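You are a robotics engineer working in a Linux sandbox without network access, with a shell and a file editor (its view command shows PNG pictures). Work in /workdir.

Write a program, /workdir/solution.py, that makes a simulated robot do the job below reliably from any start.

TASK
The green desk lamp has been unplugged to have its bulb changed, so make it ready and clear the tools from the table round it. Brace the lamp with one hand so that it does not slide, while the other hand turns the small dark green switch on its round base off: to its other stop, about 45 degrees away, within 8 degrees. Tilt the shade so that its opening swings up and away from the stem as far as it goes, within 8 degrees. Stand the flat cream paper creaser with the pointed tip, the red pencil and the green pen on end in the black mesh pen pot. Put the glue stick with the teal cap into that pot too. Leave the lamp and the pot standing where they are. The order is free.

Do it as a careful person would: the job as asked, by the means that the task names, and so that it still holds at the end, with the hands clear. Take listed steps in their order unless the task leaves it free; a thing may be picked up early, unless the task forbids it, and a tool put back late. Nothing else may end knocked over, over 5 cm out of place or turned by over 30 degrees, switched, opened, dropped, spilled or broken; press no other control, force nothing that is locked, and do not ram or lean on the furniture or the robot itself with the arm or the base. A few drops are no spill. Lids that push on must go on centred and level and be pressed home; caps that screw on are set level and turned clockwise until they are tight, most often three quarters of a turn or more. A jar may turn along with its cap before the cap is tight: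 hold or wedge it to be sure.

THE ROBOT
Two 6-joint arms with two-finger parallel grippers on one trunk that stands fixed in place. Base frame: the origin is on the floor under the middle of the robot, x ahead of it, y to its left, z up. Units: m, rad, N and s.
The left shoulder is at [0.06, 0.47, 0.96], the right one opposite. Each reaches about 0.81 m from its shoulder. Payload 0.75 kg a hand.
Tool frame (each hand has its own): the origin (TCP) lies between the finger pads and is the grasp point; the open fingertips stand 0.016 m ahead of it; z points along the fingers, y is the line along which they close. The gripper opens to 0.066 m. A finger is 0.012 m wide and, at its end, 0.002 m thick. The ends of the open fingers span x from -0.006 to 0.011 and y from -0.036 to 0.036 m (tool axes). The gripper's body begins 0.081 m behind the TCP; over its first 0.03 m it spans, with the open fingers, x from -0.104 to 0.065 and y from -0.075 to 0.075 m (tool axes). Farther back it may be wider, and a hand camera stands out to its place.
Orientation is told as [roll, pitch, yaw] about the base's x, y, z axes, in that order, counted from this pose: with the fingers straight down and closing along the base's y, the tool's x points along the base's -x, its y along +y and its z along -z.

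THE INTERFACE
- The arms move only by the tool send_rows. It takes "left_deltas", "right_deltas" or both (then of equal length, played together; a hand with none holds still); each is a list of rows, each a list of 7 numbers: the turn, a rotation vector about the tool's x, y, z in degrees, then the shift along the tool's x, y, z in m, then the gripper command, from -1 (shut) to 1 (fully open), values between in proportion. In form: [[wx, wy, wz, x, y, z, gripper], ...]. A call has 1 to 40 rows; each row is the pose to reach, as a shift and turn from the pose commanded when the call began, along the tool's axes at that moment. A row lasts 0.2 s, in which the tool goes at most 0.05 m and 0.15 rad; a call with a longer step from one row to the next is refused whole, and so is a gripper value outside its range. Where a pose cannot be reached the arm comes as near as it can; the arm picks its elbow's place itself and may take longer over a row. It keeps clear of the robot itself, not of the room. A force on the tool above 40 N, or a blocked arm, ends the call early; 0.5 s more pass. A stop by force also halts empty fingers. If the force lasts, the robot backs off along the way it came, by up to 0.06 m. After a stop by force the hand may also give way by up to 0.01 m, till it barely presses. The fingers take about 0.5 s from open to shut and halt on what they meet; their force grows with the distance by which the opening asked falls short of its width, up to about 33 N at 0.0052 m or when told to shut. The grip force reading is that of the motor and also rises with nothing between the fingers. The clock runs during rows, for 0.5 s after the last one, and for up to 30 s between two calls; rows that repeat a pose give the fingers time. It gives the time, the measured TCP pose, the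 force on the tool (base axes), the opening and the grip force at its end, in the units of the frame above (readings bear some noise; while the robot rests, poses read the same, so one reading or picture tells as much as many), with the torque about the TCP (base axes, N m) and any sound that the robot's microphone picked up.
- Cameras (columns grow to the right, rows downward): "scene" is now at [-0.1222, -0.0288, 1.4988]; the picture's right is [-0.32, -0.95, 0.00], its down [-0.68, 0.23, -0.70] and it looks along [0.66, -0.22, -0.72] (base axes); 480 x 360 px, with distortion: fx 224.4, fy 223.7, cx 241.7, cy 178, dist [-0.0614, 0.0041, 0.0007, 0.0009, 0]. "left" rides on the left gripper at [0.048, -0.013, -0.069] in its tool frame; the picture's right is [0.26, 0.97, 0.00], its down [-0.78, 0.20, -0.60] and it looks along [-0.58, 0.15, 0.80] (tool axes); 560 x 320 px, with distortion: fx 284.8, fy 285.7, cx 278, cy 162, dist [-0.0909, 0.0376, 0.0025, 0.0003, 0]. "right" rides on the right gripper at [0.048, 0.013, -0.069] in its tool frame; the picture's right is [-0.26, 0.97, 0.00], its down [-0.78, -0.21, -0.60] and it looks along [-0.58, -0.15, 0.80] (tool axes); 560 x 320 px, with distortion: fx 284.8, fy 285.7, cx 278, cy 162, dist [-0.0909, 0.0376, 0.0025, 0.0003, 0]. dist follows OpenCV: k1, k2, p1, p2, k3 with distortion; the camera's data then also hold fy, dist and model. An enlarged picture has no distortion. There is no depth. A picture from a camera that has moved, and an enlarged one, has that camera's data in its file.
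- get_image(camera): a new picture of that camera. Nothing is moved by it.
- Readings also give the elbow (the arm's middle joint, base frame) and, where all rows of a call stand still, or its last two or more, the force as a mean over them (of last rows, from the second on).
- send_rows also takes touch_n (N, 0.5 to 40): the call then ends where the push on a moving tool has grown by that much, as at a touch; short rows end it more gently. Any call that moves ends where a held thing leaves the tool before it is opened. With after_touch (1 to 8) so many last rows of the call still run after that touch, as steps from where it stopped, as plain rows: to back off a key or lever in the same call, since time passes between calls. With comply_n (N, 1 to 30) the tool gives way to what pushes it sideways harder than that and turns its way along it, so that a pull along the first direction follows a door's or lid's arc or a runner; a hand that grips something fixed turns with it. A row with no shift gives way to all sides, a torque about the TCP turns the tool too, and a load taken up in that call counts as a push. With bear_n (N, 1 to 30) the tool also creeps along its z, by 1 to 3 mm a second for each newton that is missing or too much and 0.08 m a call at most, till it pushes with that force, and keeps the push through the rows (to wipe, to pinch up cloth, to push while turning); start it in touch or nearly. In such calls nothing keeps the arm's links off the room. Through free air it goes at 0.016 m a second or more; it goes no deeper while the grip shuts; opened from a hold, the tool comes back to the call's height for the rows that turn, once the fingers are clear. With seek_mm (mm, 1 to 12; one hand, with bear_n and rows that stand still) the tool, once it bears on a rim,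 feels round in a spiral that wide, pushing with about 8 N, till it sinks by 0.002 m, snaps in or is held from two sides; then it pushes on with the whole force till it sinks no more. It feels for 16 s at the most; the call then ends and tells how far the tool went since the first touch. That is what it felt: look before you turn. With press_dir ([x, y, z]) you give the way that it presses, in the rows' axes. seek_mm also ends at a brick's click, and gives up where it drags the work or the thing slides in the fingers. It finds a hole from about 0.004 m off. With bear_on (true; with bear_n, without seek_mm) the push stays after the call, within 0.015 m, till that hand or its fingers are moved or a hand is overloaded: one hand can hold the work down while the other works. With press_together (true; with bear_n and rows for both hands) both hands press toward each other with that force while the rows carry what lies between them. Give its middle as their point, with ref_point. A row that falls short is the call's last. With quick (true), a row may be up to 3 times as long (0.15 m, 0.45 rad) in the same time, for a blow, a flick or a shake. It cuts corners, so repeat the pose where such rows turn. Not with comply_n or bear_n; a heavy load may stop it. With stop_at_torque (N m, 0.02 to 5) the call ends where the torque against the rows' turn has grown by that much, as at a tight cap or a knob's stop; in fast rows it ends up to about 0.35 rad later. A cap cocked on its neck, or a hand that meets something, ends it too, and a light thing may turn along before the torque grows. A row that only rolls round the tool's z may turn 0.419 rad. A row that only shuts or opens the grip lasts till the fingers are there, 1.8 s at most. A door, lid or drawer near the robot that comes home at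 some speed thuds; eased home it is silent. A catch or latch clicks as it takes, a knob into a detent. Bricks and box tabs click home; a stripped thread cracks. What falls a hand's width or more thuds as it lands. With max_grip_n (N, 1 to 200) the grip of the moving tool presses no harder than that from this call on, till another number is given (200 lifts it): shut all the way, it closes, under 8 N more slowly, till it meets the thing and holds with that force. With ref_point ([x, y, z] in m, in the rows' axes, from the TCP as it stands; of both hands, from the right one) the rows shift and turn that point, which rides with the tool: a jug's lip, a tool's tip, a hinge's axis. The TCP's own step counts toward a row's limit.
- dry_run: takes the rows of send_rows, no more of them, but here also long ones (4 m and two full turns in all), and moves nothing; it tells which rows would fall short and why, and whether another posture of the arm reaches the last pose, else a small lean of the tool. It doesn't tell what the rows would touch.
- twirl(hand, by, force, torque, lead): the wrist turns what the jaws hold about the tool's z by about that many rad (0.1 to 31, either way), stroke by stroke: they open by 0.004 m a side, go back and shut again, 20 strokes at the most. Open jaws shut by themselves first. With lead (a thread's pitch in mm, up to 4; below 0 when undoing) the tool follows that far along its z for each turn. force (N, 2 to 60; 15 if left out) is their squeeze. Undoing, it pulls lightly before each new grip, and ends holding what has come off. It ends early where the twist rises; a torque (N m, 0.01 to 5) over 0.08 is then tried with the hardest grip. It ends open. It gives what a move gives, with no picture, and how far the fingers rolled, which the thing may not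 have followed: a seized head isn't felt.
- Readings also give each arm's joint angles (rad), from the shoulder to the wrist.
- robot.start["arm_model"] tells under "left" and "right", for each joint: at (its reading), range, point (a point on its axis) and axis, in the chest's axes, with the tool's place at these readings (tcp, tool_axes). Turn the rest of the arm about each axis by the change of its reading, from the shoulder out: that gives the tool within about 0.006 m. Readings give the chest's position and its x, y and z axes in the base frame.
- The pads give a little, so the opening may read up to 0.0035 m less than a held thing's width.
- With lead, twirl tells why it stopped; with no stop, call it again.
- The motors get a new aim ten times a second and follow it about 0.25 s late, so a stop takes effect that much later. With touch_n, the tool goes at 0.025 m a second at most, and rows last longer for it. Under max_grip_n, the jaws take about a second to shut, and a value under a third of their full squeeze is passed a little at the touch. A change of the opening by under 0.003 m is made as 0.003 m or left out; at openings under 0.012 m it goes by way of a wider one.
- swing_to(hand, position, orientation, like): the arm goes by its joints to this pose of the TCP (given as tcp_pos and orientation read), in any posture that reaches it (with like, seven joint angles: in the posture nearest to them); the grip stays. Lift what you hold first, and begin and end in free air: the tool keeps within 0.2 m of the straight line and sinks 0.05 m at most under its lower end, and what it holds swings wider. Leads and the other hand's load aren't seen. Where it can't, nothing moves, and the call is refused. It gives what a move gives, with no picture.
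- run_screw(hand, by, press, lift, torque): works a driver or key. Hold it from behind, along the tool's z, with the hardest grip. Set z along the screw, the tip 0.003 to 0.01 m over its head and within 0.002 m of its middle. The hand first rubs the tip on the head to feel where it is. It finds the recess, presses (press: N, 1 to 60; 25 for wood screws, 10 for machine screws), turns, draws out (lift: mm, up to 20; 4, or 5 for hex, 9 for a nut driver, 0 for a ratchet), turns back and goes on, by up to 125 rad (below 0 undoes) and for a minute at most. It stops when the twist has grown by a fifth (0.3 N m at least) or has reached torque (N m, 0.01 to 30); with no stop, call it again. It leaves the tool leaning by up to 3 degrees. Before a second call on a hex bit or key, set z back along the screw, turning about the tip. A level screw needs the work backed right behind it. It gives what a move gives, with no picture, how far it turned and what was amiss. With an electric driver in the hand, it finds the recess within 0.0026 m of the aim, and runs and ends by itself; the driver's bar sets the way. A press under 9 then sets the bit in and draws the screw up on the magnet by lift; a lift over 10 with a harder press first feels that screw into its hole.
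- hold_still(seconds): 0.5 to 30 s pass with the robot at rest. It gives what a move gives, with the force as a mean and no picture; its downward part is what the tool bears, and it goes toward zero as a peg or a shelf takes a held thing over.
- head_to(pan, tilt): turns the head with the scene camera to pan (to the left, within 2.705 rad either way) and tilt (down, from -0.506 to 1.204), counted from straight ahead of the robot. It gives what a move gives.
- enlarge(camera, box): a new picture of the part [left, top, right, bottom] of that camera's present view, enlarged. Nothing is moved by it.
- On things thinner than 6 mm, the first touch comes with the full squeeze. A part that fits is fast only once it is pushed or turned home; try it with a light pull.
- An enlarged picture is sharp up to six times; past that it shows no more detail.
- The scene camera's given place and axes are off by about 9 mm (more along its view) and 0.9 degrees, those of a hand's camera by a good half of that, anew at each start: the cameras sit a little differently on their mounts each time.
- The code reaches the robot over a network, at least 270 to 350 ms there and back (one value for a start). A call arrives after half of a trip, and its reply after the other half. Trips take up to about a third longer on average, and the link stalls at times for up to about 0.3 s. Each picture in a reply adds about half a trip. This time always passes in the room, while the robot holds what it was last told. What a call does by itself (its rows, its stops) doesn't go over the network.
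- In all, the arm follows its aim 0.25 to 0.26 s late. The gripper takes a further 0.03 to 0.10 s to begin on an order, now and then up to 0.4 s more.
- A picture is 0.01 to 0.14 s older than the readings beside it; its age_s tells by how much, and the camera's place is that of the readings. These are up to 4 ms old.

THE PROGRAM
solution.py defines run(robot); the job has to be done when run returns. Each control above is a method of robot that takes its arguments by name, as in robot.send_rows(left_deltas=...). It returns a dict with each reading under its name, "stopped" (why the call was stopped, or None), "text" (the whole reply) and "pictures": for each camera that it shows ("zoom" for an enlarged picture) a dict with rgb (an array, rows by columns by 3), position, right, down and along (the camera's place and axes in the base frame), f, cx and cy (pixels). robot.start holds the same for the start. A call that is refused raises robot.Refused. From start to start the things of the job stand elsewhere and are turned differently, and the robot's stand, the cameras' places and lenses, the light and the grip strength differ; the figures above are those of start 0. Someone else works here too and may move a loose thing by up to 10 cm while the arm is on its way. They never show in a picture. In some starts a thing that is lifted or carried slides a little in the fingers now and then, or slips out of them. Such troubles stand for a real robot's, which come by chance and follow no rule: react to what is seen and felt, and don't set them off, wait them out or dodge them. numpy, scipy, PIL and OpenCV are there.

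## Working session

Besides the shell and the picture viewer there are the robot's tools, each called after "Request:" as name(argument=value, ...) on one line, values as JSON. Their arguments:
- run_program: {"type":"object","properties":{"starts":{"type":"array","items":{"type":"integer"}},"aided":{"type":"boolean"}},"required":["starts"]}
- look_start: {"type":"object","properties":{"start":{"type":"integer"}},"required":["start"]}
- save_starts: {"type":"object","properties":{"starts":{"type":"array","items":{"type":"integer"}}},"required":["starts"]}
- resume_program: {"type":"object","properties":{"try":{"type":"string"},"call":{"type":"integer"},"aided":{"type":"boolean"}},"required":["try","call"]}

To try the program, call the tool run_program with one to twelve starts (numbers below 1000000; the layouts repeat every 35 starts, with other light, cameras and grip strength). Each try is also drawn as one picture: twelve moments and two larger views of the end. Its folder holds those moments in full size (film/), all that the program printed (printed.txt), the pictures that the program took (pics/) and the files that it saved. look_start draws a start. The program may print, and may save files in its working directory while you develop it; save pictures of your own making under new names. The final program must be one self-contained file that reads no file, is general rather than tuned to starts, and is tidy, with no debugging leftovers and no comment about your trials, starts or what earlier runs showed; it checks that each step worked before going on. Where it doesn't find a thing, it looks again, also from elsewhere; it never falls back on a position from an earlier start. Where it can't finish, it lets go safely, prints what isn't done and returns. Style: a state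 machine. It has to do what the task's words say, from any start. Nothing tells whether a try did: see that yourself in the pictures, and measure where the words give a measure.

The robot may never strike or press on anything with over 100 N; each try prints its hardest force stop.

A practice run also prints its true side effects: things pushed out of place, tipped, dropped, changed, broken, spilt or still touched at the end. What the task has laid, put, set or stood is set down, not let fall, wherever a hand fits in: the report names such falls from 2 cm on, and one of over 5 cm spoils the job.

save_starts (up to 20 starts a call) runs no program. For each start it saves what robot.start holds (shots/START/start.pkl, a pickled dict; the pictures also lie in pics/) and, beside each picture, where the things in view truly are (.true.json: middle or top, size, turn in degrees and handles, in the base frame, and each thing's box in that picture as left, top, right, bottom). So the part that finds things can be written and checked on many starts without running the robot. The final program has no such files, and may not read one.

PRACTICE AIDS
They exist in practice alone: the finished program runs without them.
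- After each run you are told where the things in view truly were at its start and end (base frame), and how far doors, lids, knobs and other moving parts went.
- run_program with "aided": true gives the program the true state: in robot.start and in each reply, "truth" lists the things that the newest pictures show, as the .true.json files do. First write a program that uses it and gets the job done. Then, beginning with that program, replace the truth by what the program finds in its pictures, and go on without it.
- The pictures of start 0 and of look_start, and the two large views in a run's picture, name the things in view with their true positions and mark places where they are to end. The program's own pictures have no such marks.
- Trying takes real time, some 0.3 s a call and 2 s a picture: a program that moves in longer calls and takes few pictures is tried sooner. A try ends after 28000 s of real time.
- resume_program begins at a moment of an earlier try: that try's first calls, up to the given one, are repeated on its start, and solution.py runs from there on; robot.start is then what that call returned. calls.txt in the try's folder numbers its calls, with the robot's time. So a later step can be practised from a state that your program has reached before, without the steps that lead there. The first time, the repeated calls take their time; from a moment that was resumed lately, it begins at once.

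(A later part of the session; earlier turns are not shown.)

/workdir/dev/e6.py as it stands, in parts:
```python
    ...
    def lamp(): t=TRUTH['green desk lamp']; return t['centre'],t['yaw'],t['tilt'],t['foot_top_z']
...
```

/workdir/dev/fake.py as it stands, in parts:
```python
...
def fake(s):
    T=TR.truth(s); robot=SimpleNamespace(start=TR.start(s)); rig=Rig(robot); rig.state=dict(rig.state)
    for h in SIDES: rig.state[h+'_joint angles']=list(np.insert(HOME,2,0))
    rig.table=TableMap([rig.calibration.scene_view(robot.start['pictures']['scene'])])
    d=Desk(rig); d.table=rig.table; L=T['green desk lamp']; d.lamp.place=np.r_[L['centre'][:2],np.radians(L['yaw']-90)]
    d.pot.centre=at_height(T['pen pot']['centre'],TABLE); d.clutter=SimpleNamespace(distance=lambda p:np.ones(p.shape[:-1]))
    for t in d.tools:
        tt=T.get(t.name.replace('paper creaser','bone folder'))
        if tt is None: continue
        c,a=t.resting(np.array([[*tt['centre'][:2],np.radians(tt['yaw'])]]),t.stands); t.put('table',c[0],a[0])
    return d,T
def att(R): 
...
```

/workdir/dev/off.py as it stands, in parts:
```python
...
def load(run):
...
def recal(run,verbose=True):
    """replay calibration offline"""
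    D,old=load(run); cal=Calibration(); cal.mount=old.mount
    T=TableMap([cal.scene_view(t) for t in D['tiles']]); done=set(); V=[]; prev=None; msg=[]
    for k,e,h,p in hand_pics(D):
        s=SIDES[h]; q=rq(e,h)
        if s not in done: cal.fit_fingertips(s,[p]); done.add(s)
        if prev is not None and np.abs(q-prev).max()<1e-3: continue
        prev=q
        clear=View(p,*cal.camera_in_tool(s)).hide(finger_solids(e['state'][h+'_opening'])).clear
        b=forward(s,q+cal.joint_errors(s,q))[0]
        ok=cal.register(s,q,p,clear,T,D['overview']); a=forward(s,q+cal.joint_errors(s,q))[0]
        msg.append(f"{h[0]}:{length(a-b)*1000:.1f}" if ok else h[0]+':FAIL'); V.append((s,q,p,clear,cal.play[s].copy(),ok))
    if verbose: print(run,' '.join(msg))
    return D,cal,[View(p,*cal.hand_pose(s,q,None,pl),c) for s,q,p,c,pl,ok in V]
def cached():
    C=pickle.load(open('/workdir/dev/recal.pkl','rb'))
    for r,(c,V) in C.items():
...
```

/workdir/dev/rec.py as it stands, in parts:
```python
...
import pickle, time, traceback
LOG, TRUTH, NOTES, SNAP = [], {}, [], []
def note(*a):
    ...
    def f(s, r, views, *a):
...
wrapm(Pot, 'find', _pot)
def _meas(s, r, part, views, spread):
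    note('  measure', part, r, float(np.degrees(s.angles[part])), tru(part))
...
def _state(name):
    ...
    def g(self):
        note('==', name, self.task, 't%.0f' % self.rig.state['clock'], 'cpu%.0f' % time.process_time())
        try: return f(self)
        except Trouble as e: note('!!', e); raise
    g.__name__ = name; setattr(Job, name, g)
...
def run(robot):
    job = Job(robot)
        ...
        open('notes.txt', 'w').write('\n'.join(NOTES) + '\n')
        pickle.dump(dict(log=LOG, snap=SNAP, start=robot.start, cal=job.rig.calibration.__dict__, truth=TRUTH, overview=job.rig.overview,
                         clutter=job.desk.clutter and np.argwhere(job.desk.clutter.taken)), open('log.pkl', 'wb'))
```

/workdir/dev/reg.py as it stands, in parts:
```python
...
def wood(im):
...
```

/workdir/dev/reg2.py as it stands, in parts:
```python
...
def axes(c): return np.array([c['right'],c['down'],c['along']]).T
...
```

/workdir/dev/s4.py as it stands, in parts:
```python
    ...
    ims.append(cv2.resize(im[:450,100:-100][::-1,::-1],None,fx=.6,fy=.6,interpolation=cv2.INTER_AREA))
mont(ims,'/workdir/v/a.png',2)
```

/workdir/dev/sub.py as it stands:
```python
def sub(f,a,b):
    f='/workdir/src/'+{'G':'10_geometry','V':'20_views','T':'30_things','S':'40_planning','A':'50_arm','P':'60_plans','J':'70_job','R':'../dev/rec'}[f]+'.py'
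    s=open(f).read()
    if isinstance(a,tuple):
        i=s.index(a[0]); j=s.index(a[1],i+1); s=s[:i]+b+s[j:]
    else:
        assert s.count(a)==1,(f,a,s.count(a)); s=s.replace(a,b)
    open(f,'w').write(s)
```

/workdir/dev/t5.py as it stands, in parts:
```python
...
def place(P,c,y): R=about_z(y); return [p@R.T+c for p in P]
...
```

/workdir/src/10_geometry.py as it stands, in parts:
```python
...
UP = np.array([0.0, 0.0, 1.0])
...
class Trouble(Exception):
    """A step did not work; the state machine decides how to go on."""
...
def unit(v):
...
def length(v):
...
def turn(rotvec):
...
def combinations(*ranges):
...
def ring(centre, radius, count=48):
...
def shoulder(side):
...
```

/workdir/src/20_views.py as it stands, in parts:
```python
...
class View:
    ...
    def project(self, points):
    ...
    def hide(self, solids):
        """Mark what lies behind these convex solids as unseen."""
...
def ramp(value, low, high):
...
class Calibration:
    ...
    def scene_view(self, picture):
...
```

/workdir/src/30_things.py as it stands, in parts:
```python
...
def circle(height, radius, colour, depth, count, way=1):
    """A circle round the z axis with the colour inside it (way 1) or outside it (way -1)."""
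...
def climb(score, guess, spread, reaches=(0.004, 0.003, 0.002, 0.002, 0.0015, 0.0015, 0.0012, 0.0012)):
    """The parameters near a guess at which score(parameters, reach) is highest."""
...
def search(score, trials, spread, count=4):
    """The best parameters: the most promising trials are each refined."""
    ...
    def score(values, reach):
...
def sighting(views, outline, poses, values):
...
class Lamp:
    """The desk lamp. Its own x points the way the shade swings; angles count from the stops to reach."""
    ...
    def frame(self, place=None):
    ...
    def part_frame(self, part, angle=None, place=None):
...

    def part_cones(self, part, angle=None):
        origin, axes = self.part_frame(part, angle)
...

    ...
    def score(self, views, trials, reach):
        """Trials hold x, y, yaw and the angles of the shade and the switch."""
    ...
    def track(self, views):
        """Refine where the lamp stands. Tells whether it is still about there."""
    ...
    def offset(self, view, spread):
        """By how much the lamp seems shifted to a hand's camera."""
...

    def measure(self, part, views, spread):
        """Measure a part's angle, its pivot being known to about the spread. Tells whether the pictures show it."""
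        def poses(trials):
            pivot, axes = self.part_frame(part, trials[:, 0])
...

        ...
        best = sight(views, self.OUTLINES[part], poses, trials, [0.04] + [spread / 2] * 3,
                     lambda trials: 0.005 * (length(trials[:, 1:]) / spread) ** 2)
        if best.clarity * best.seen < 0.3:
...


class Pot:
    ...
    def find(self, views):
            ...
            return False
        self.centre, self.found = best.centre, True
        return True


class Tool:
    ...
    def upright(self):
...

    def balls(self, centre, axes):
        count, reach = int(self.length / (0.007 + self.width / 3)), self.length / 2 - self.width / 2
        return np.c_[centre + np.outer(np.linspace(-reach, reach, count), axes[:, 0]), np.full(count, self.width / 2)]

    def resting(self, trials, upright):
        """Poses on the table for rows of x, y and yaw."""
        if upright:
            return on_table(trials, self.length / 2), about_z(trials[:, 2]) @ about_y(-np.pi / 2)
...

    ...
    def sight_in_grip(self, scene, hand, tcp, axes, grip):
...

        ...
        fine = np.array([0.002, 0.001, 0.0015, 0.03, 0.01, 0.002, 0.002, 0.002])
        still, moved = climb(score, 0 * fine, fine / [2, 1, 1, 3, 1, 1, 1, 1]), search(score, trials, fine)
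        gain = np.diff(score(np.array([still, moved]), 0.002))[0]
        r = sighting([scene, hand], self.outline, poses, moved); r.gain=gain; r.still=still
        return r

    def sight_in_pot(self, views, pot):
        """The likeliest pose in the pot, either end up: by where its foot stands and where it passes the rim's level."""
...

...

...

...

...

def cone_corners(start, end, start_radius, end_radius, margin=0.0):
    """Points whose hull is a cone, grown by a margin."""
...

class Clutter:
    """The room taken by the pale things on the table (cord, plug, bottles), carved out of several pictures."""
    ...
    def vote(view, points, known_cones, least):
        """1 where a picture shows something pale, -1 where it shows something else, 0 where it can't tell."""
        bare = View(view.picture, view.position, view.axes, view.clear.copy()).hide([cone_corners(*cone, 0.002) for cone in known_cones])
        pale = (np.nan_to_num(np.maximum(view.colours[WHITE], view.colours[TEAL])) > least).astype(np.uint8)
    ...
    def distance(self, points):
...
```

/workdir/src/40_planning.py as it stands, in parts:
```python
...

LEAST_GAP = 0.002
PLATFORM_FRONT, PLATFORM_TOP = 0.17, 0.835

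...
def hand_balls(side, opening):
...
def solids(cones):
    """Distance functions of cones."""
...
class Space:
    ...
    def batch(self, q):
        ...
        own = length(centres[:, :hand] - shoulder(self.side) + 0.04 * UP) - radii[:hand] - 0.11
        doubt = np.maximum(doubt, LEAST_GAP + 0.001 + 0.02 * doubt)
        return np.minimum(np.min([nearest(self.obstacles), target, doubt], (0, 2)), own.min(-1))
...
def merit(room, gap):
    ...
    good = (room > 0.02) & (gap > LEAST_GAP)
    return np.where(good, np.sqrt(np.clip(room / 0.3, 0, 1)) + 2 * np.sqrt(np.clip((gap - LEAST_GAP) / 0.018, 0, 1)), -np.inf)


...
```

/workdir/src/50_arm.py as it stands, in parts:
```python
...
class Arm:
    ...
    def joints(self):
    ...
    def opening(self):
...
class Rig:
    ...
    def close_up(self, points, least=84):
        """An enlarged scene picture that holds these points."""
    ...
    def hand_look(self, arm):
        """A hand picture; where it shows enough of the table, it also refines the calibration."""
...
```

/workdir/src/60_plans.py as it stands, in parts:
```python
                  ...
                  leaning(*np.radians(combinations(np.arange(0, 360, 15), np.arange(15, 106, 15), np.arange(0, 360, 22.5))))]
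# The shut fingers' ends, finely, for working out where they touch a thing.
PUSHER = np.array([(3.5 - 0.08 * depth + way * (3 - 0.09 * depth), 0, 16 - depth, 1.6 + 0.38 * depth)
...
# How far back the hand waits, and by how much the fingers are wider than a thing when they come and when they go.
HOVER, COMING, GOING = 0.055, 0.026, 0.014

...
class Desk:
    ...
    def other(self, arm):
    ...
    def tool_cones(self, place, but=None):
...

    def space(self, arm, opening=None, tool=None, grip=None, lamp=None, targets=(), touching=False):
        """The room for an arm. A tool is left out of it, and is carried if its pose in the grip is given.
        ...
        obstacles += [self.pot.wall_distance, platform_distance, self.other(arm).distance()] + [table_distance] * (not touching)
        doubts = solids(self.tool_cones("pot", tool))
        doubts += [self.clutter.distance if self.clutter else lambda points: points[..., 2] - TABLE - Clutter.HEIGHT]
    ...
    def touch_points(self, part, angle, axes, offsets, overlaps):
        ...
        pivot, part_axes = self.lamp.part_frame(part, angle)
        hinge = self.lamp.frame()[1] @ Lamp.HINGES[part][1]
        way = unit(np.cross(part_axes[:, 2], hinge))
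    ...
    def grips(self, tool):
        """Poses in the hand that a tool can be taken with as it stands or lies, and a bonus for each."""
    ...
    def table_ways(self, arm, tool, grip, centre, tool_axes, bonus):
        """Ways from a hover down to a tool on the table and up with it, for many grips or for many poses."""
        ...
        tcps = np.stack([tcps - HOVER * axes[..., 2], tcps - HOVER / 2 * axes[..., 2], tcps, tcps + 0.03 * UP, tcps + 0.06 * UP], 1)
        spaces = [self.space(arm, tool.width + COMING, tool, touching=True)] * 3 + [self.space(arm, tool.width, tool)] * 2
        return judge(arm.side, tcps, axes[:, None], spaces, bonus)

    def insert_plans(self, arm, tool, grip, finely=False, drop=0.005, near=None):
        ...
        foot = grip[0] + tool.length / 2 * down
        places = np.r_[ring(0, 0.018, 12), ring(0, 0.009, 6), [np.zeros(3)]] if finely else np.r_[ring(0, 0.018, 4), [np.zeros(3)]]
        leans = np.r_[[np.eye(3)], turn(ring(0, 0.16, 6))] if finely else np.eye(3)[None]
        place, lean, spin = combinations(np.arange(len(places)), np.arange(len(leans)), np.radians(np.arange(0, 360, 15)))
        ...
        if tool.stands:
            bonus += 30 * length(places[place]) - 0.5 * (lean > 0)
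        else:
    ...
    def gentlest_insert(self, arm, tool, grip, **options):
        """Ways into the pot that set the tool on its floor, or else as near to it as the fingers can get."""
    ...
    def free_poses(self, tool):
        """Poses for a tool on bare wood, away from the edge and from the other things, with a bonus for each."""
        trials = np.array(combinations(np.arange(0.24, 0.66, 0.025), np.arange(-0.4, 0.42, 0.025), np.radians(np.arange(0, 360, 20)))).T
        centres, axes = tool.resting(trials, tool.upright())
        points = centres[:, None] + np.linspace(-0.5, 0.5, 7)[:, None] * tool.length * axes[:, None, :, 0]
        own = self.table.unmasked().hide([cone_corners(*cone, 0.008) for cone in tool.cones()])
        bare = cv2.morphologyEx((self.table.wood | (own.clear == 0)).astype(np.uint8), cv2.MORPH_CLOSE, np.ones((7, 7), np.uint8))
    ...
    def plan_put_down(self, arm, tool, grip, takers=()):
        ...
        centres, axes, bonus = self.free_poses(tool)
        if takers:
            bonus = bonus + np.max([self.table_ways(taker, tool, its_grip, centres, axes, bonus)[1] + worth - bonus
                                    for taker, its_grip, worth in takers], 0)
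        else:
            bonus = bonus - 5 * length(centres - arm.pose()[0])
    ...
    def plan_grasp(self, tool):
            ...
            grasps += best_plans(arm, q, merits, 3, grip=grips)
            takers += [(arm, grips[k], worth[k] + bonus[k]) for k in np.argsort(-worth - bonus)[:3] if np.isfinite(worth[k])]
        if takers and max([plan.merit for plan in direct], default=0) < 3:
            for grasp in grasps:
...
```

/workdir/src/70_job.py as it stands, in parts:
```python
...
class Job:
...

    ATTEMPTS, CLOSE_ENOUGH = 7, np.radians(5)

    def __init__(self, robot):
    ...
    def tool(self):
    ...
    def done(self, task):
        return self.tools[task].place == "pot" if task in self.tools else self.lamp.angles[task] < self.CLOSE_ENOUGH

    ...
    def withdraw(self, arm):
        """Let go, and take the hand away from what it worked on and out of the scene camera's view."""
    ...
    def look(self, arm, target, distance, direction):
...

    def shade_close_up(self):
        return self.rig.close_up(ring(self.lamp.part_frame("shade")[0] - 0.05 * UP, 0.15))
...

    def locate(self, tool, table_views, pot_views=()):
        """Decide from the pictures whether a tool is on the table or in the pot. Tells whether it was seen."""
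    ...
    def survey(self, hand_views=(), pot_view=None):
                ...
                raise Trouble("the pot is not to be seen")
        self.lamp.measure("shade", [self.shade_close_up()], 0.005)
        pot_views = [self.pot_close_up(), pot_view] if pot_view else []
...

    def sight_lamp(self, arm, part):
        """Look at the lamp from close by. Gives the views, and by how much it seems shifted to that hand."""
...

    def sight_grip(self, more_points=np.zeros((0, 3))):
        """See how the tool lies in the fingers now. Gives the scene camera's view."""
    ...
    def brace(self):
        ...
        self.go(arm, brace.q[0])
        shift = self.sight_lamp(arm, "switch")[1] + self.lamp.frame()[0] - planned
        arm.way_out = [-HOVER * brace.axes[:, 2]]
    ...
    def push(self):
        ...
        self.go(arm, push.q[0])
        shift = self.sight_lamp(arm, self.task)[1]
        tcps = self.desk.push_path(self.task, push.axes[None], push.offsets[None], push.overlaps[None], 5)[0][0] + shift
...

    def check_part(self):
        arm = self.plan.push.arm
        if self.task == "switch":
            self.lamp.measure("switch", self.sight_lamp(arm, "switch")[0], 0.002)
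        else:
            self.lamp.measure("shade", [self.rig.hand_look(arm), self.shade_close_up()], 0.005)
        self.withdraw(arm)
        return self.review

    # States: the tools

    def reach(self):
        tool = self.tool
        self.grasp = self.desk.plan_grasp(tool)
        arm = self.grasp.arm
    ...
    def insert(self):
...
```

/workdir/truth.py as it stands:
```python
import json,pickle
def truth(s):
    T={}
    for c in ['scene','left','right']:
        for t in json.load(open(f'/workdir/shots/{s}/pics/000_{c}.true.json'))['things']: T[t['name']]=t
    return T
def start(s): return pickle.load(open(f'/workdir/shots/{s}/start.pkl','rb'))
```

```bash
cd /workdir/dev; cat > /tmp/ed1.py <<'EOF'
import sys; sys.path.insert(0,'/workdir/dev')
from sub import sub
# grip fit
sub('T',("        still, moved = climb(score, 0 * fine","    def sight_in_pot"),
'''        still, moved = climb(score, 0 * fine, fine / [2, 1, 1, 3, 1, 1, 1, 1]), search(score, trials, fine)
        gain = np.diff(score(np.array([still, moved]), 0.002))[0]
        return sighting([scene, hand], self.outline, poses, moved if gain > (0.07 if self.stands else 0.045) else still)

''')
# flat balls
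sub('T',("    def balls(self, centre, axes):","    def resting"),
'''    def balls(self, centre, axes):
        radius = max(self.thickness / 2, 0.0035)
        reaches = np.array([self.length, self.width]) / 2 - radius
        places = np.array(combinations(*[np.linspace(-reach, reach, int(1.8 + 2 * reach / (0.008 + radius))) for reach in reaches])).T
        return np.c_[centre + places @ axes[:, :2].T, np.full(len(places), radius)]

''')
# pot partly hidden
sub('T',"""        self.centre, self.found = best.centre, True
        return True
""","""        if best.seen > 0.7 or length(best.centre - self.centre) > 0.02:
            self.centre = best.centre
        self.found = True
        return True
""")
# grown cones
sub('T',("def cone_corners(","class Clutter"),
'''def grown(cones, margin):
    return [(start - margin * unit(end - start), end + margin * unit(end - start), start_radius + margin, end_radius + margin)
            for start, end, start_radius, end_radius in cones]


def cone_corners(start, end, start_radius, end_radius):
    """Points whose hull is a cone."""
    along = unit(end - start)
    spokes = turn(np.outer(np.linspace(0, 2 * np.pi, 16, endpoint=False), along)) @ unit(np.cross(along, [0.3, 0.9, 0.01]))
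    return np.r_[start + start_radius * spokes, end + end_radius * spokes]


''')
sub('T',"hide([cone_corners(*cone, 0.002) for cone in known_cones])","hide([cone_corners(*cone) for cone in grown(known_cones, 0.002)])")
sub('P',"hide([cone_corners(*cone, 0.008) for cone in tool.cones()])","hide([cone_corners(*cone) for cone in grown(tool.cones(), 0.008)])")
# mirror solution of the switch
sub('T',"lambda trials: 0.005 * (length(trials[:, 1:]) / spread) ** 2)","lambda trials: 0.005 * (length(trials[:, 1:]) / spread) ** 2 + ramp(trials[:, 0], -0.14, -0.7))")
# doubts cost
sub('S',"""    return np.where(good, np.sqrt(np.clip(room / 0.3, 0, 1)) + 2 * np.sqrt(np.clip((gap - LEAST_GAP) / 0.018, 0, 1)), -np.inf)
""","""    ease = np.sqrt(ramp(room, 0, 0.3)) + 2 * np.sqrt(ramp(gap, LEAST_GAP, 0.02)) - 4 * np.sqrt(ramp(gap, DOUBT_GAP, LEAST_GAP))
    return np.where(good, ease, -np.inf)
""")
sub('S',"LEAST_GAP = 0.002\n","# No way may have less than the least gap. One that runs into a doubt counts as having a gap between the two.\nLEAST_GAP, DOUBT_GAP = 0.002, 0.003\n")
sub('S',"np.maximum(doubt, LEAST_GAP + 0.001 + 0.02 * doubt)","np.maximum(doubt, DOUBT_GAP + 0.02 * doubt)")
sub('P',"HOVER, COMING, GOING = 0.055, 0.026, 0.014","HOVER, COMING, GOING = 0.055, 0.021, 0.014")
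# space
sub('P',("    def space(self, arm","        doubts = solids"),
'''    def space(self, arm, opening=None, tool=None, grip=None, lamp=None, targets=(), touching=False, alone=False):
        """The room for an arm. A tool is left out of it, and is carried if its pose in the grip is given.

        If touching, the fingertips and that tool may touch the table; they may always touch the targets.
        If alone, the other arm will be out of the way. Till the clutter is known, all things get a wide berth.
        """
        hand = hand_balls(arm.side, arm.opening() if opening is None else opening)
        carried = hand if grip is None else np.r_[hand, tool.balls(*grip)]
        cones = (self.lamp.cones() if lamp is None else lamp) + self.tool_cones("table", tool)
        obstacles = solids(cones if self.clutter else grown(cones, 0.025)) + [self.pot.wall_distance, platform_distance]
        obstacles += [self.other(arm).distance()] * (not alone) + [table_distance] * (not touching)
''')
sub('P',"""        spaces = [self.space(arm, tool.width + COMING, tool, touching=True)] * 3 + [self.space(arm, tool.width, tool)] * 2
""","""        spaces = [self.space(arm, tool.width + COMING, tool, touching=True, alone=True)] * 3
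        spaces += [self.space(arm, tool.width, tool, alone=True)] * 2
""")
sub('P',"""        places = np.r_[ring(0, 0.018, 12), ring(0, 0.009, 6), [np.zeros(3)]] if finely else np.r_[ring(0, 0.018, 4), [np.zeros(3)]]
""","""        rings = ((0.0, 1), (0.009, 6), (0.018, 12), (0.025, 12)) if finely else ((0.0, 1), (0.018, 6))
        places = np.concatenate([ring(0, radius, count) for radius, count in rings])
""")
sub('P',"bonus += 30 * length(places[place]) - 0.5 * (lean > 0)","bonus += 1.6 * ramp(length(places[place]), 0, 0.018) - 1.0 - 0.5 * (lean > 0)")
sub('P',("        if takers:\n            bonus = bonus + np.max(","        else:"),
'''        if takers:
            onward = np.max([self.table_ways(taker, tool, its_grip, centres, axes, bonus)[1] + worth for taker, its_grip, worth in takers], 0)
            bonus = onward.reshape(-1, len(YAWS)).max(1).repeat(len(YAWS)) if tool.upright() else onward
''')
sub('P',"np.arange(-0.4, 0.42, 0.025), np.radians(np.arange(0, 360, 20)))).T","np.arange(-0.4, 0.42, 0.025), YAWS)).T")
sub('P',"# The shut fingers' ends","YAWS = np.radians(np.arange(0, 360, 20))\n# The shut fingers' ends")
sub('P',"""            takers += [(arm, grips[k], worth[k] + bonus[k]) for k in np.argsort(-worth - bonus)[:3] if np.isfinite(worth[k])]
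""","""            best_by_tilt = [np.where(bonus == level, worth, -np.inf).argmax() for level in np.unique(bonus[np.isfinite(worth)])]
            takers += [(arm, grips[k], worth[k] + bonus[k]) for k in best_by_tilt]
""")
# check_part
sub('J',("    def check_part(self):","    # States: the tools"),
'''    def check_part(self):
        """Measure the part's angle; if it doesn't show, look at it along its hinge."""
        arm, part = self.plan.push.arm, self.task
        hand = self.rig.hand_look(arm)
        self.withdraw(arm)
        if not self.lamp.measure(part, [hand, self.part_close_up(part)]):
            self.withdraw(self.desk.other(arm))
            pivot, hinge = self.lamp.part_frame(part)[0], self.lamp.hinge(part)
            hand = self.look(arm, pivot, 0.22, np.sign(hinge @ (pivot - shoulder(arm.side))) * hinge - 0.7 * UP)
            self.withdraw(arm)
            self.lamp.measure(part, [hand, self.part_close_up(part)])
        return self.review

''')
sub('J',("    def shade_close_up(self):","    def locate"),
'''    def part_close_up(self, part):
        if part == "switch":
            return self.rig.close_up(ring(self.lamp.frame()[0] + 0.02 * UP, 0.11))
        return self.rig.close_up(ring(self.lamp.part_frame("shade")[0] - 0.05 * UP, 0.15))

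''')
sub('J','self.lamp.measure("shade", [self.shade_close_up()], 0.005)','self.lamp.measure("shade", [self.part_close_up("shade")])')
sub('J',("    def sight_lamp(self","    def sight_grip("),
'''    def sight_lamp(self, arm, low):
        """Look at the lamp from close by, at its base if low. Gives by how much it seems shifted to that hand."""
        before = self.lamp.place.copy()
        hand = self.rig.hand_look(arm)
        if not self.lamp.track([self.part_close_up("switch")] + [hand] * low) or length((self.lamp.place - before)[:2]) > 0.012:
            raise Trouble("the lamp has been moved")
        return self.lamp.offset(hand, 0.002 if low else 0.005)

''')
sub('J','self.sight_lamp(arm, "switch")[1] + self.lamp','self.sight_lamp(arm, low=True) + self.lamp')
sub('J','self.sight_lamp(arm, self.task)[1]','self.sight_lamp(arm, low=self.task == "switch")')
sub('J',"    ATTEMPTS, CLOSE_ENOUGH = 7, np.radians(5)\n",'    ATTEMPTS = 7\n    CLOSE_ENOUGH = {"switch": np.radians(6), "shade": np.radians(4)}\n')
sub('J',"self.lamp.angles[task] < self.CLOSE_ENOUGH","self.lamp.angles[task] < self.CLOSE_ENOUGH[task]")
sub('T','''    def measure(self, part, views, spread):
        """Measure a part's angle, its pivot being known to about the spread. Tells whether the pictures show it."""
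''','''    def measure(self, part, views):
        """Measure a part's angle, allowing for a small error in its pivot. Tells whether the pictures show it."""
        spread = {"shade": 0.005, "switch": 0.0025}[part]

''')
sub('T',"    def part_cones(self","    def hinge(self, part):\n        return self.frame()[1] @ self.HINGES[part][1]\n\n    def part_cones(self")
sub('P',"hinge = self.lamp.frame()[1] @ Lamp.HINGES[part][1]","hinge = self.lamp.hinge(part)")
sub('R',"def _meas(s, r, part, views, spread):","def _meas(s, r, part, views):")
sub('R',"        try: return f(self)\n","""        DESK.append(dict(call=len(LOG), state=name, task=self.task, lamp=(self.lamp.place.copy(), dict(self.lamp.angles)), pot=self.pot.centre.copy(),
                         tools=[(t.place, t.centre.copy(), t.axes.copy()) for t in self.desk.tools], joints=[a.joints() for a in self.arms], openings=[a.opening() for a in self.arms],
                         grasp=self.grasp and (self.grasp.arm.name, self.grasp.grip), footholds=self.desk.footholds,
                         table=self.desk.table and (self.desk.table.position, cv2.imencode('.png', self.desk.table.wood.astype(np.uint8))[1])))
        try: return f(self)
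""")
sub('R',"LOG, TRUTH, NOTES, SNAP = [], {}, [], []","LOG, TRUTH, NOTES, SNAP, DESK = [], {}, [], [], []")
sub('R',"snap=SNAP,","snap=SNAP, desk=DESK,")
EOF
python3 /tmp/ed1.py
sed -i "s/^    return d,T/    d.footholds=np.array([e for c in d.lamp.cones()+d.pot.cones()+d.tool_cones('table') for e in c[:2] if e[2]<TABLE+.015])\n    return d,T/" fake.py
(python3 p2.py $(seq 0 2 34) > /tmp/p2a.txt 2>&1 &) ; timeout 570 python3 p2.py $(seq 1 2 33) > /tmp/p2b.txt 2>&1; cat /tmp/p2a.txt /tmp/p2b.txt | sort -n
```

```text
0 pot[0.44 0.14] | l 3.3 az-25 t15 >1.8 az-89 t18 1s | l 4.7 az-5 t15 >2.3 az-62 t67 4s | r 3.4 az-151 t0 >1.0 az45 t88 3s | l 4.3 az124 t0 >2.1 az-0 t82 4s
1 pot[0.372 0.276] | l 3.7 az-13 t15 >1.8 az-151 t18 1s | l 5.0 az8 t15 >2.4 az-62 t67 3s | rR 2.6 az25 t0 4s | l 4.9 az111 t0 >2.4 az-60 t82 4s
2 pot[0.508 0.257] | rR 2.0 az4 t30 5s | l 5.6 az-72 t15 >3.1 az-90 t66 3s | rR 2.8 az9 t0 3s | l 5.2 az127 t0 >2.3 az-90 t81 4s
3 pot[0.496 0.248] | l 3.5 az-68 t15 >1.9 az30 t24 1s | l 4.3 az-44 t0 >2.2 az-105 t84 3s | rR 0.8 az-177 t0 4s | l 4.3 az141 t0 >2.1 az-120 t82 4s
4 pot[0.446 0.203] | rR 1.6 az-132 t0 4s | l 5.7 az-103 t15 >3.1 az-90 t66 4s | r 3.2 az-11 t15 >1.4 az74 t82 3s | l 5.2 az-18 t0 >2.4 az-60 t90 4s
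5 pot[0.517 0.349] | rR 1.2 az-0 t15 4s | l 5.5 az-70 t15 >3.1 az-90 t66 3s | rR 2.8 az-146 t0 4s | l 5.5 az-26 t0 >2.5 az-60 t90 3s
6 pot[0.49  0.275] | rR 2.0 az41 t0 5s | l 5.7 az-153 t15 >3.1 az-90 t66 3s | rR 3.2 az16 t0 4s | l 5.5 az146 t0 >2.5 az-60 t90 3s
7 pot[0.557 0.177] | l 1.5 az-64 t30 >1.7 az-59 t29 6s | l 5.0 az-71 t15 >2.3 az-2 t67 3s | NONE 3s | l 5.0 az-23 t0 >2.3 az-60 t82 3s
8 pot[0.456 0.353] | l 3.2 az-64 t30 >1.7 az-121 t29 1s | l 5.1 az100 t0 >2.3 az-75 t84 3s | rR 2.3 az14 t0 3s | l 4.9 az139 t0 >2.4 az-45 t81 4s
9 pot[0.478 0.254] | rR 1.5 az125 t15 4s | l 4.8 az129 t0 >2.8 az-90 t81 4s | rR 2.0 az175 t0 4s | l 5.0 az28 t0 >2.2 az-0 t82 4s
10 pot[0.433 0.238] | rR 0.9 az23 t0 4s | l 5.6 az-77 t15 >3.1 az-90 t66 4s | r 2.8 az-65 t15 >1.2 az74 t82 5s | l 5.2 az10 t15 >2.4 az-75 t75 4s
11 pot[0.412 0.349] | l 3.7 az-78 t15 >1.9 az90 t24 1s | l 4.3 az167 t0 >2.3 az-105 t81 3s | rR 1.3 az-143 t0 3s | l 4.6 az-43 t0 >2.1 az-90 t81 3s
12 pot[0.458 0.282] | l 2.9 az-55 t30 >1.7 az-121 t29 9s | l 4.9 az-85 t30 >2.3 az-63 t52 4s | rR 2.8 az-149 t0 4s | l 4.9 az141 t0 >2.4 az-45 t81 3s
13 pot[0.362 0.314] | l 3.2 az-73 t30 >1.7 az61 t29 1s | l 4.1 az144 t0 >2.2 az-120 t82 3s | rR 2.0 az-3 t0 3s | l 5.1 az-15 t0 >2.2 az-75 t88 3s
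14 pot[0.286 0.188] | rR 1.3 az45 t0 5s | r 5.3 az116 t15 >2.9 az90 t66 5s | r 4.8 az119 t0 >2.2 az90 t81 5s | l 3.2 az153 t0 >1.7 az-105 t84 5s
15 pot[0.395 0.288] | l 3.7 az-73 t15 >1.9 az-150 t24 1s | l 4.0 az-101 t30 >2.3 az73 t51 3s | rR 1.4 az38 t0 3s | l 4.2 az-19 t0 >1.9 az-90 t90 4s
16 pot[0.501 0.351] | l 2.8 az-63 t30 >1.7 az-59 t29 7s | l 4.9 az-68 t15 >2.3 az-103 t69 3s | rR 2.0 az42 t0 5s | l 4.3 az152 t0 >1.9 az-60 t82 3s
17 pot[0.371 0.207] | l 3.3 az-73 t30 >1.7 az-119 t29 2s | l 5.0 az118 t0 >2.1 az-105 t81 7s | l 3.9 az-57 t45 >2.0 az-75 t45 5s | l 3.5 az169 t30 >1.5 az-95 t56 5s
18 pot[0.414 0.328] | l 3.1 az-33 t15 >1.8 az149 t18 1s | NONE 4s | rR 2.9 az-123 t0 4s | l 5.1 az129 t0 >2.5 az-90 t81 4s
19 pot[0.495 0.339] | l 2.8 az-72 t30 >1.7 az61 t29 11s | l 5.0 az-116 t15 >2.4 az-90 t66 4s | rR 1.9 az-180 t0 5s | l 4.6 az-157 t0 >2.1 az-45 t81 5s
20 pot[0.456 0.145] | l 3.7 az-16 t15 >1.8 az29 t18 1s | l 5.0 az-109 t15 >2.4 az-118 t67 4s | r 2.8 az-30 t30 >0.5 az34 t65 9s | l 3.0 az-57 t0 >1.4 az-75 t92 17s
21 pot[0.54  0.243] | rR 0.9 az-137 t0 4s | l 5.7 az-93 t15 >3.1 az-90 t66 4s | rR 2.1 az-156 t0 4s | l 5.1 az150 t0 >2.3 az-90 t81 4s
22 pot[0.448 0.251] | l 3.6 az-70 t15 >1.9 az90 t24 1s | l 4.5 az131 t0 >2.3 az-105 t81 4s | l 3.1 az-96 t45 >1.7 az6 t43 4s | l 4.4 az-87 t15 >2.3 az-122 t67 4s
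23 pot[0.447 0.174] | rR 1.4 az-80 t0 5s | l 5.6 az-78 t15 >3.1 az-90 t66 4s | r 3.6 az-152 t0 >1.1 az75 t90 4s | l 5.3 az130 t0 >2.3 az-105 t90 5s
24 pot[0.366 0.233] | l 2.9 az-60 t30 >1.7 az-121 t29 9s | l 5.0 az-81 t15 >2.4 az-62 t67 3s | r 3.1 az31 t0 >0.9 az90 t90 3s | l 4.8 az-59 t0 >2.3 az-75 t84 4s
25 pot[0.442 0.28 ] | l 3.1 az-69 t30 >1.7 az59 t29 1s | l 5.0 az-134 t15 >2.4 az-118 t67 3s | rR 1.9 az27 t0 4s | l 4.3 az145 t0 >2.0 az-105 t84 4s
26 pot[0.531 0.043] | rR 0.4 az149 t0 2s | l 5.7 az-35 t15 >3.1 az-74 t66 3s | r 4.4 az-169 t0 >1.7 az30 t85 3s | l 4.6 az153 t0 >2.2 az-75 t81 4s
27 pot[0.382 0.305] | l 3.2 az-25 t15 >1.8 az91 t18 1s | l 5.0 az-102 t15 >2.4 az-90 t66 3s | rR 2.1 az-156 t0 4s | l 4.6 az139 t0 >2.0 az-75 t90 4s
29 pot[0.469 0.26 ] | rR 2.0 az122 t15 5s | rR 3.9 az24 t0 4s | rR 3.7 az-135 t0 4s | l 5.8 az-24 t0 >3.2 az-90 t81 3s
31 pot[0.463 0.152] | rR 1.4 az-141 t0 4s | l 5.4 az-49 t0 >2.8 az-90 t81 3s | rR 1.8 az-8 t0 5s | l 4.7 az-118 t30 >2.2 az-70 t58 4s
33 pot[0.472 0.212] | l 3.8 az-79 t15 >1.9 az30 t24 1s | l 4.5 az-51 t0 >2.3 az-120 t82 3s | r 3.6 az94 t15 >1.1 az75 t75 3s | l 4.2 az165 t15 >1.8 az-118 t67 4s
```

```bash
cd /workdir/dev; sleep 30; cat /tmp/p2a.txt | tail -4; cat > p3.py <<'EOF'
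from fake import *
s,k=int(sys.argv[1]),int(sys.argv[2])
d,T=fake(s); d.lamp.angles['shade']=0
print('lamp',d.lamp.place,'pot',d.pot.centre); 
for t in d.tools: print(t.name,t.centre,t.axes[:,0])
for t in d.tools[:k]: t.place=None
tool=d.tools[k]
(gc,ga),bonus=d.grips(tool); grips=list(zip(gc,ga))
for arm in d.arms:
    w=np.array([max([p.merit for p in d.gentlest_insert(arm,tool,g)],default=-np.inf) for g in grips])
    q,m=d.table_ways(arm,tool,(gc,ga),tool.centre,tool.axes,bonus)
    print(arm.name,'worth',w.reshape(-1,14).round(1)); print('pick',m.reshape(-1,14).round(1))
print(len(d.free_poses(tool)[0]))
EOF
python3 p3.py 7 2; python3 p3.py 18 1
```

```text
24 pot[0.366 0.233] | l 2.9 az-60 t30 >1.7 az-121 t29 9s | l 5.0 az-81 t15 >2.4 az-62 t67 3s | r 3.1 az31 t0 >0.9 az90 t90 3s | l 4.8 az-59 t0 >2.3 az-75 t84 4s
26 pot[0.531 0.043] | rR 0.4 az149 t0 2s | l 5.7 az-35 t15 >3.1 az-74 t66 3s | r 4.4 az-169 t0 >1.7 az30 t85 3s | l 4.6 az153 t0 >2.2 az-75 t81 4s
28 pot[0.454 0.19 ] | rR 1.4 az80 t15 5s | l 5.6 az-41 t15 >3.1 az-90 t66 4s | r 3.3 az37 t0 >1.2 az75 t90 4s | l 5.0 az-58 t0 >2.3 az-60 t82 4s
30 pot[0.38  0.184] | l 3.9 az-160 t0 >2.0 az-90 t9 1s | l 3.7 az-66 t0 >2.1 az-135 t81 7s | r 3.8 az46 t0 >1.2 az75 t84 4s | l 3.6 az-37 t0 >1.4 az-120 t90 7s
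lamp [ 0.58   0.02  -3.142] pot [0.557 0.177 0.75 ]
glue stick [ 0.465 -0.064  0.798] [-0. -0.  1.]
pen [0.403 0.076 0.755] [-0.326  0.946  0.   ]
paper creaser [ 0.557 -0.263  0.752] [0.122 0.993 0.   ]
pencil [0.429 0.303 0.754] [-0.809  0.588  0.   ]
left worth [[-inf -inf -inf  1.9 -inf  2.8  2.8  2.8  2.8  2.8  2.8  2.8  2.8  2.8]
 [-inf -inf -inf -inf -inf  2.2  2.3  2.8  2.8  2.8  2.8  2.8  2.8  2.8]
 [ 2.8  2.8  2.8  2.8  2.8  2.8  2.8  2.1  2.1 -inf -inf -inf -inf -inf]]
pick [[-inf -inf -inf -inf -inf -inf -inf -inf -inf -inf -inf -inf -inf -inf]
 [-inf -inf -inf -inf -inf -inf -inf -inf -inf -inf -inf -inf -inf -inf]
 [-inf -inf -inf -inf -inf -inf -inf -inf -inf -inf -inf -inf -inf -inf]]
right worth [[-inf -inf -inf -inf -inf -inf -inf -inf -inf -inf -inf -inf -inf -inf]
 [-inf -inf -inf -inf -inf -inf -inf -inf -inf -inf -inf -inf -inf -inf]
 [-inf -inf -inf -inf -inf -inf -inf -inf -inf -inf -inf -inf -inf -inf]]
pick [[-inf -inf  2.3  2.3  2.8  2.8  3.   3.   2.9  2.9  2.7  2.7  2.4 -inf]
 [-inf -inf  2.1  2.2  2.7  2.7  3.   3.   2.9  2.9  2.7  2.7  2.4 -inf]
 [-inf -inf -inf -inf -inf -inf  2.7  2.8  2.9  2.9  2.7  2.7  2.4 -inf]]
942
lamp [ 0.48   0.02  -3.142] pot [0.414 0.328 0.75 ]
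glue stick [ 0.361 -0.074  0.798] [0. 0. 1.]
pen [ 0.246 -0.015  0.755] [-0.052  0.999  0.   ]
paper creaser [ 0.398 -0.254  0.752] [-0.995 -0.105  0.   ]
pencil [0.292 0.265 0.754] [0.656 0.755 0.   ]
left worth [[-inf -inf -inf -inf -inf  1.5 -inf  2.3  2.7  2.8  2.8  2.8  2.8  2.8]
 [-inf -inf -inf -inf -inf -inf -inf  1.7  2.3  2.4  2.7  2.8  2.8  2.8]
 [ 2.8  2.8  2.7  2.6  2.2  2.1  1.4 -inf -inf -inf -inf -inf -inf -inf]
 [ 2.8  2.8  2.8  2.8  2.8  2.6  2.3 -inf  1.3 -inf -inf -inf -inf -inf]]
pick [[-inf -inf -inf -inf -inf -inf -inf -inf -inf -inf -inf -inf -inf -inf]
 [-inf -inf -inf -inf -inf -inf -inf -inf -inf -inf -inf -inf -inf -inf]
 [-inf -inf -inf -inf -inf -inf -inf -inf -inf -inf -inf -inf -inf -inf]
 [-inf -inf -inf -inf -inf -inf -inf -inf -inf -inf -inf -inf -inf -inf]]
right worth [[-inf -inf -inf -inf -inf -inf -inf -inf -inf -inf -inf -inf -inf -inf]
 [-inf -inf -inf -inf -inf -inf -inf -inf -inf -inf -inf -inf -inf -inf]
 [-inf -inf -inf -inf -inf -inf -inf -inf -inf -inf -inf -inf -inf -inf]
 [-inf -inf -inf -inf -inf -inf -inf -inf -inf -inf -inf -inf -inf -inf]]
pick [[-inf -inf -inf -inf -inf -inf -inf -inf -inf -inf -inf -inf -inf -inf]
 [-inf -inf -inf -inf -inf -inf -inf -inf -inf -inf -inf -inf -inf -inf]
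 [-inf -inf -inf -inf -inf -inf -inf -inf -inf -inf -inf -inf -inf -inf]
 [-inf -inf -inf -inf -inf -inf -inf -inf -inf -inf -inf -inf -inf -inf]]
1662
```

Request:
look_start(start=18)

```text
clock: 0.0
left_tcp_pos: [0.3005, 0.47, 1.158]
left_orientation: [0.002, 0.007, 0.002]
left_ft_force: [-0.4, 0.4, -0.8]
left_torque: [-0.02, -0.02, -0.03]
left_opening: 0.0659
left_grasp_force: 0.1
left_joint angles: [0.002, -0.335, 0.0, 1.585, -0.002, 1.901, 0.002]
left_elbow: [0.0172, 0.4701, 1.263]
right_tcp_pos: [0.3002, -0.4701, 1.1584]
right_orientation: [0.0, 0.005, 0.002]
right_ft_force: [0.5, 1.3, -0.6]
right_torque: [0.02, -0.01, 0.01]
right_opening: 0.0659
right_grasp_force: 0.0
right_joint angles: [0.0, -0.337, 0.0, 1.585, 0.0, 1.901, -0.003]
right_elbow: [0.0169, -0.4702, 1.263]
chest position: [-0.0, 0.0001, 0.96]
chest axes: [[1.0, 0.0, 0.0], [0.0, 1.0, 0.0], [0.0, 0.0, 1.0]]
head pan, tilt: [-0.117, 0.794]
pictures: runs/013_start18/pics/000_scene.png, runs/013_start18/pics/000_right.png, runs/013_start18/pics/000_left.png
```

```bash
cd /workdir; ls; ls shots/18 shots/18/pics; python3 -c "
import pickle
s=pickle.load(open('shots/18/start.pkl','rb')); print([k for k in s]); print(s['text'][:1500])"
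```

```text
dev
mont.py
pics
runs
shots
solution.py
src
start0
truth.py
v
shots/18:
pics
start.pkl

shots/18/pics:
000_left.json
000_left.png
000_left.true.json
000_right.json
000_right.png
000_right.true.json
000_scene.json
000_scene.png
000_scene.true.json
['stopped', 'text', 'clock', 'left_tcp_pos', 'left_orientation', 'left_ft_force', 'left_torque', 'left_opening', 'left_grasp_force', 'left_joint angles', 'left_elbow', 'right_tcp_pos', 'right_orientation', 'right_ft_force', 'right_torque', 'right_opening', 'right_grasp_force', 'right_joint angles', 'right_elbow', 'chest position', 'chest axes', 'head pan, tilt', 'pictures', 'arm_model']
clock: 0.0
left_tcp_pos: [0.3005, 0.47, 1.158]
left_orientation: [0.002, 0.007, 0.002]
left_ft_force: [-0.4, 0.4, -0.8]
left_torque: [-0.02, -0.02, -0.03]
left_opening: 0.0659
left_grasp_force: 0.1
left_joint angles: [0.002, -0.335, 0.0, 1.585, -0.002, 1.901, 0.002]
left_elbow: [0.0172, 0.4701, 1.263]
right_tcp_pos: [0.3002, -0.4701, 1.1584]
right_orientation: [0.0, 0.005, 0.002]
right_ft_force: [0.5, 1.3, -0.6]
right_torque: [0.02, -0.01, 0.01]
right_opening: 0.0659
right_grasp_force: 0.0
right_joint angles: [0.0, -0.337, 0.0, 1.585, 0.0, 1.901, -0.003]
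right_elbow: [0.0169, -0.4702, 1.263]
chest position: [-0.0, 0.0001, 0.96]
chest axes: [[1.0, 0.0, 0.0], [0.0, 1.0, 0.0], [0.0, 0.0, 1.0]]
head pan, tilt: [-0.117, 0.794]
```

View /workdir/runs/013_start18/pics/000_scene.png

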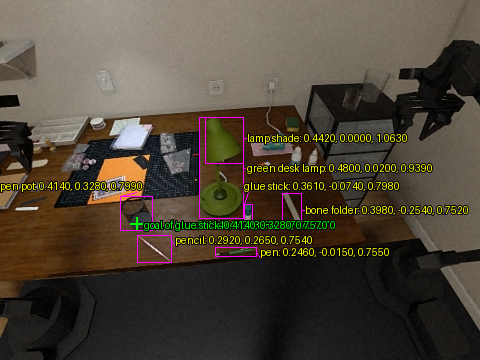

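```bash
cd /workdir/dev; cat > /tmp/pl.py <<'EOF'
import sys; sys.path.insert(0,'/workdir/dev')
from off import *
D,cal=load('012_start2')
v=cal.scene_view(D['overview']); k=2
im=(255*(cv2.resize(v.rgb[...,::-1],None,fx=k,fy=k,interpolation=cv2.INTER_CUBIC)/255.)**.5).astype(np.uint8)
for x in (0.0,0.1,0.17):
  for y in np.arange(-.6,.61,.1):
    u=(v.project(np.array([x,y,.835]))+.5)*k; cv2.circle(im,tuple(u.astype(int).tolist()),2,(0,255,255),-1)
    if x==0.17: cv2.putText(im,f'{y:.1f}',tuple((u+[2,-4]).astype(int).tolist()),0,.4,(0,255,255))
cv2.imwrite('/workdir/v/a.png',im[380:])
EOF
rm -f ../v/a.png; python3 /tmp/pl.py
```

```text
(no output)
```

View /workdir/v/a.png

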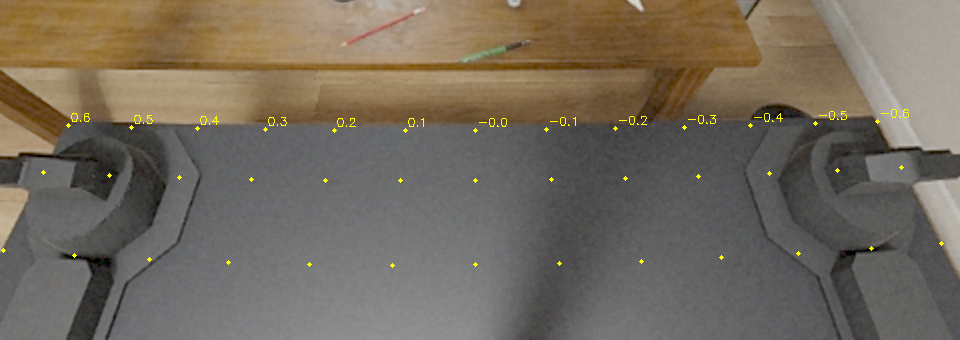

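```bash
cd /workdir/dev; cat > /tmp/ed2.py <<'EOF'
import sys; sys.path.insert(0,'/workdir/dev')
from sub import sub
sub('S',("def platform_distance","def balls_distance"),
'''def platform_distance(points):
    return corner_distance(points[..., 0] - PLATFORM_FRONT, points[..., 2] - PLATFORM_TOP)


''')
sub('S',"""    ends = np.maximum(-along, along - size)
    return np.hypot(np.maximum(side, 0), np.maximum(ends, 0)) + np.minimum(np.maximum(side, ends), 0)
""","""    return corner_distance(side, np.maximum(-along, along - size))
""")
sub('S',"def cone_distance(",'''def corner_distance(a, b):
    """Signed distance from a square corner, given the distances from its two faces."""
    return np.hypot(np.maximum(a, 0), np.maximum(b, 0)) + np.minimum(np.maximum(a, b), 0)


def cone_distance(''')
EOF
python3 /tmp/ed2.py; python3 p3.py 18 1 | tail -22; tail -2 /tmp/p2a.txt; cd ..; python3 - <<'EOF'
import truth as TR
for s in range(35):
    T=TR.truth(s); r=[]
    for n in ('pen','pencil','bone folder','glue stick'):
        if n in T:
            import numpy as np
            c=T[n]['centre']; L={'pen':.142,'pencil':.172,'bone folder':.17,'glue stick':0}[n]
            r.append('%s %.3f(%.3f)'%(n[:6],c[0],c[0]-abs(np.cos(np.radians(T[n]['yaw'])))*L/2))
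    if min(float(x.split('(')[1][:-1]) for x in r)<.27: print(s,r)
EOF
```

```text
lamp [ 0.48   0.02  -3.142] pot [0.414 0.328 0.75 ]
glue stick [ 0.361 -0.074  0.798] [0. 0. 1.]
pen [ 0.246 -0.015  0.755] [-0.052  0.999  0.   ]
paper creaser [ 0.398 -0.254  0.752] [-0.995 -0.105  0.   ]
pencil [0.292 0.265 0.754] [0.656 0.755 0.   ]
left worth [[-inf -inf -inf -inf -inf  1.5 -inf  2.3  2.7  2.8  2.8  2.8  2.8  2.8]
 [-inf -inf -inf -inf -inf -inf -inf  1.7  2.3  2.4  2.7  2.8  2.8  2.8]
 [ 2.8  2.8  2.7  2.6  2.2  2.1  1.4 -inf -inf -inf -inf -inf -inf -inf]
 [ 2.8  2.8  2.8  2.8  2.8  2.6  2.3 -inf  1.3 -inf -inf -inf -inf -inf]]
pick [[-inf -inf -inf -inf -inf -0.6 -inf  1.7 -inf -inf -inf -inf -inf -inf]
 [-inf -inf -inf -inf -inf -1.9 -inf  1.8 -inf -inf -inf -inf -inf -inf]
 [-inf -inf -inf -inf -inf -inf  1.1  1.7 -inf -inf -inf -inf -inf -inf]
 [-inf -inf -inf -inf -inf -inf  1.1  1.7 -inf -inf -inf -inf -inf -inf]]
right worth [[-inf -inf -inf -inf -inf -inf -inf -inf -inf -inf -inf -inf -inf -inf]
 [-inf -inf -inf -inf -inf -inf -inf -inf -inf -inf -inf -inf -inf -inf]
 [-inf -inf -inf -inf -inf -inf -inf -inf -inf -inf -inf -inf -inf -inf]
 [-inf -inf -inf -inf -inf -inf -inf -inf -inf -inf -inf -inf -inf -inf]]
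pick [[-inf -inf -inf -inf -inf -1.1  2.   1.9  1.7  1.6 -inf -inf -inf -inf]
 [-inf -inf -inf -inf -inf -2.4  2.   1.8  1.7  1.6 -inf -inf -inf -inf]
 [-inf -inf -inf -inf -inf -inf  1.7  1.4 -2.6 -inf -inf -inf -inf -inf]
 [-inf -inf -inf -inf -inf -inf  1.6  1.3 -inf -inf -inf -inf -inf -inf]]
1662
32 pot[0.387 0.228] | l 3.1 az-79 t30 >1.7 az-121 t29 1s | l 5.0 az101 t0 >2.2 az-90 t85 7s | r 3.2 az22 t0 >0.6 az75 t90 4s | l 4.6 az0 t30 >2.3 az-63 t52 5s
34 pot[0.484 0.215] | rR 1.1 az-133 t0 4s | rR 3.4 az-148 t0 5s | NONE 4s | l 5.7 az-91 t15 >3.1 az-90 t66 4s
1 ['pen 0.358(0.288)', 'pencil 0.329(0.247)', 'bone f 0.458(0.437)', 'glue s 0.332(0.332)']
9 ['pen 0.327(0.267)', 'pencil 0.335(0.296)', 'bone f 0.463(0.405)', 'glue s 0.438(0.438)']
11 ['pen 0.264(0.237)', 'pencil 0.341(0.255)', 'bone f 0.373(0.300)', 'glue s 0.250(0.250)']
13 ['pen 0.301(0.241)', 'pencil 0.382(0.296)', 'bone f 0.403(0.377)', 'glue s 0.314(0.314)']
14 ['pen 0.295(0.264)', 'pencil 0.294(0.234)', 'bone f 0.490(0.471)', 'glue s 0.325(0.325)']
15 ['pen 0.250(0.236)', 'pencil 0.327(0.243)', 'bone f 0.376(0.296)', 'glue s 0.252(0.252)']
17 ['pen 0.277(0.224)', 'pencil 0.311(0.227)', 'bone f 0.375(0.329)', 'glue s 0.311(0.311)']
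18 ['pen 0.246(0.242)', 'pencil 0.292(0.236)', 'bone f 0.398(0.313)', 'glue s 0.361(0.361)']
20 ['pen 0.258(0.235)', 'pencil 0.344(0.323)', 'bone f 0.426(0.352)', 'glue s 0.334(0.334)']
24 ['pen 0.360(0.349)', 'pencil 0.354(0.269)', 'bone f 0.447(0.382)', 'glue s 0.384(0.384)']
30 ['pen 0.267(0.256)', 'pencil 0.318(0.232)', 'bone f 0.300(0.275)', 'glue s 0.307(0.307)']
31 ['pen 0.303(0.236)', 'pencil 0.360(0.320)', 'bone f 0.293(0.257)', 'glue s 0.394(0.394)']
32 ['pen 0.309(0.238)', 'pencil 0.396(0.310)', 'bone f 0.465(0.447)', 'glue s 0.259(0.259)']
```

```bash
cd /workdir; cat src/*.py dev/rec.py > solution.py; python3 -c "import solution"
```

```text
(no output)
```

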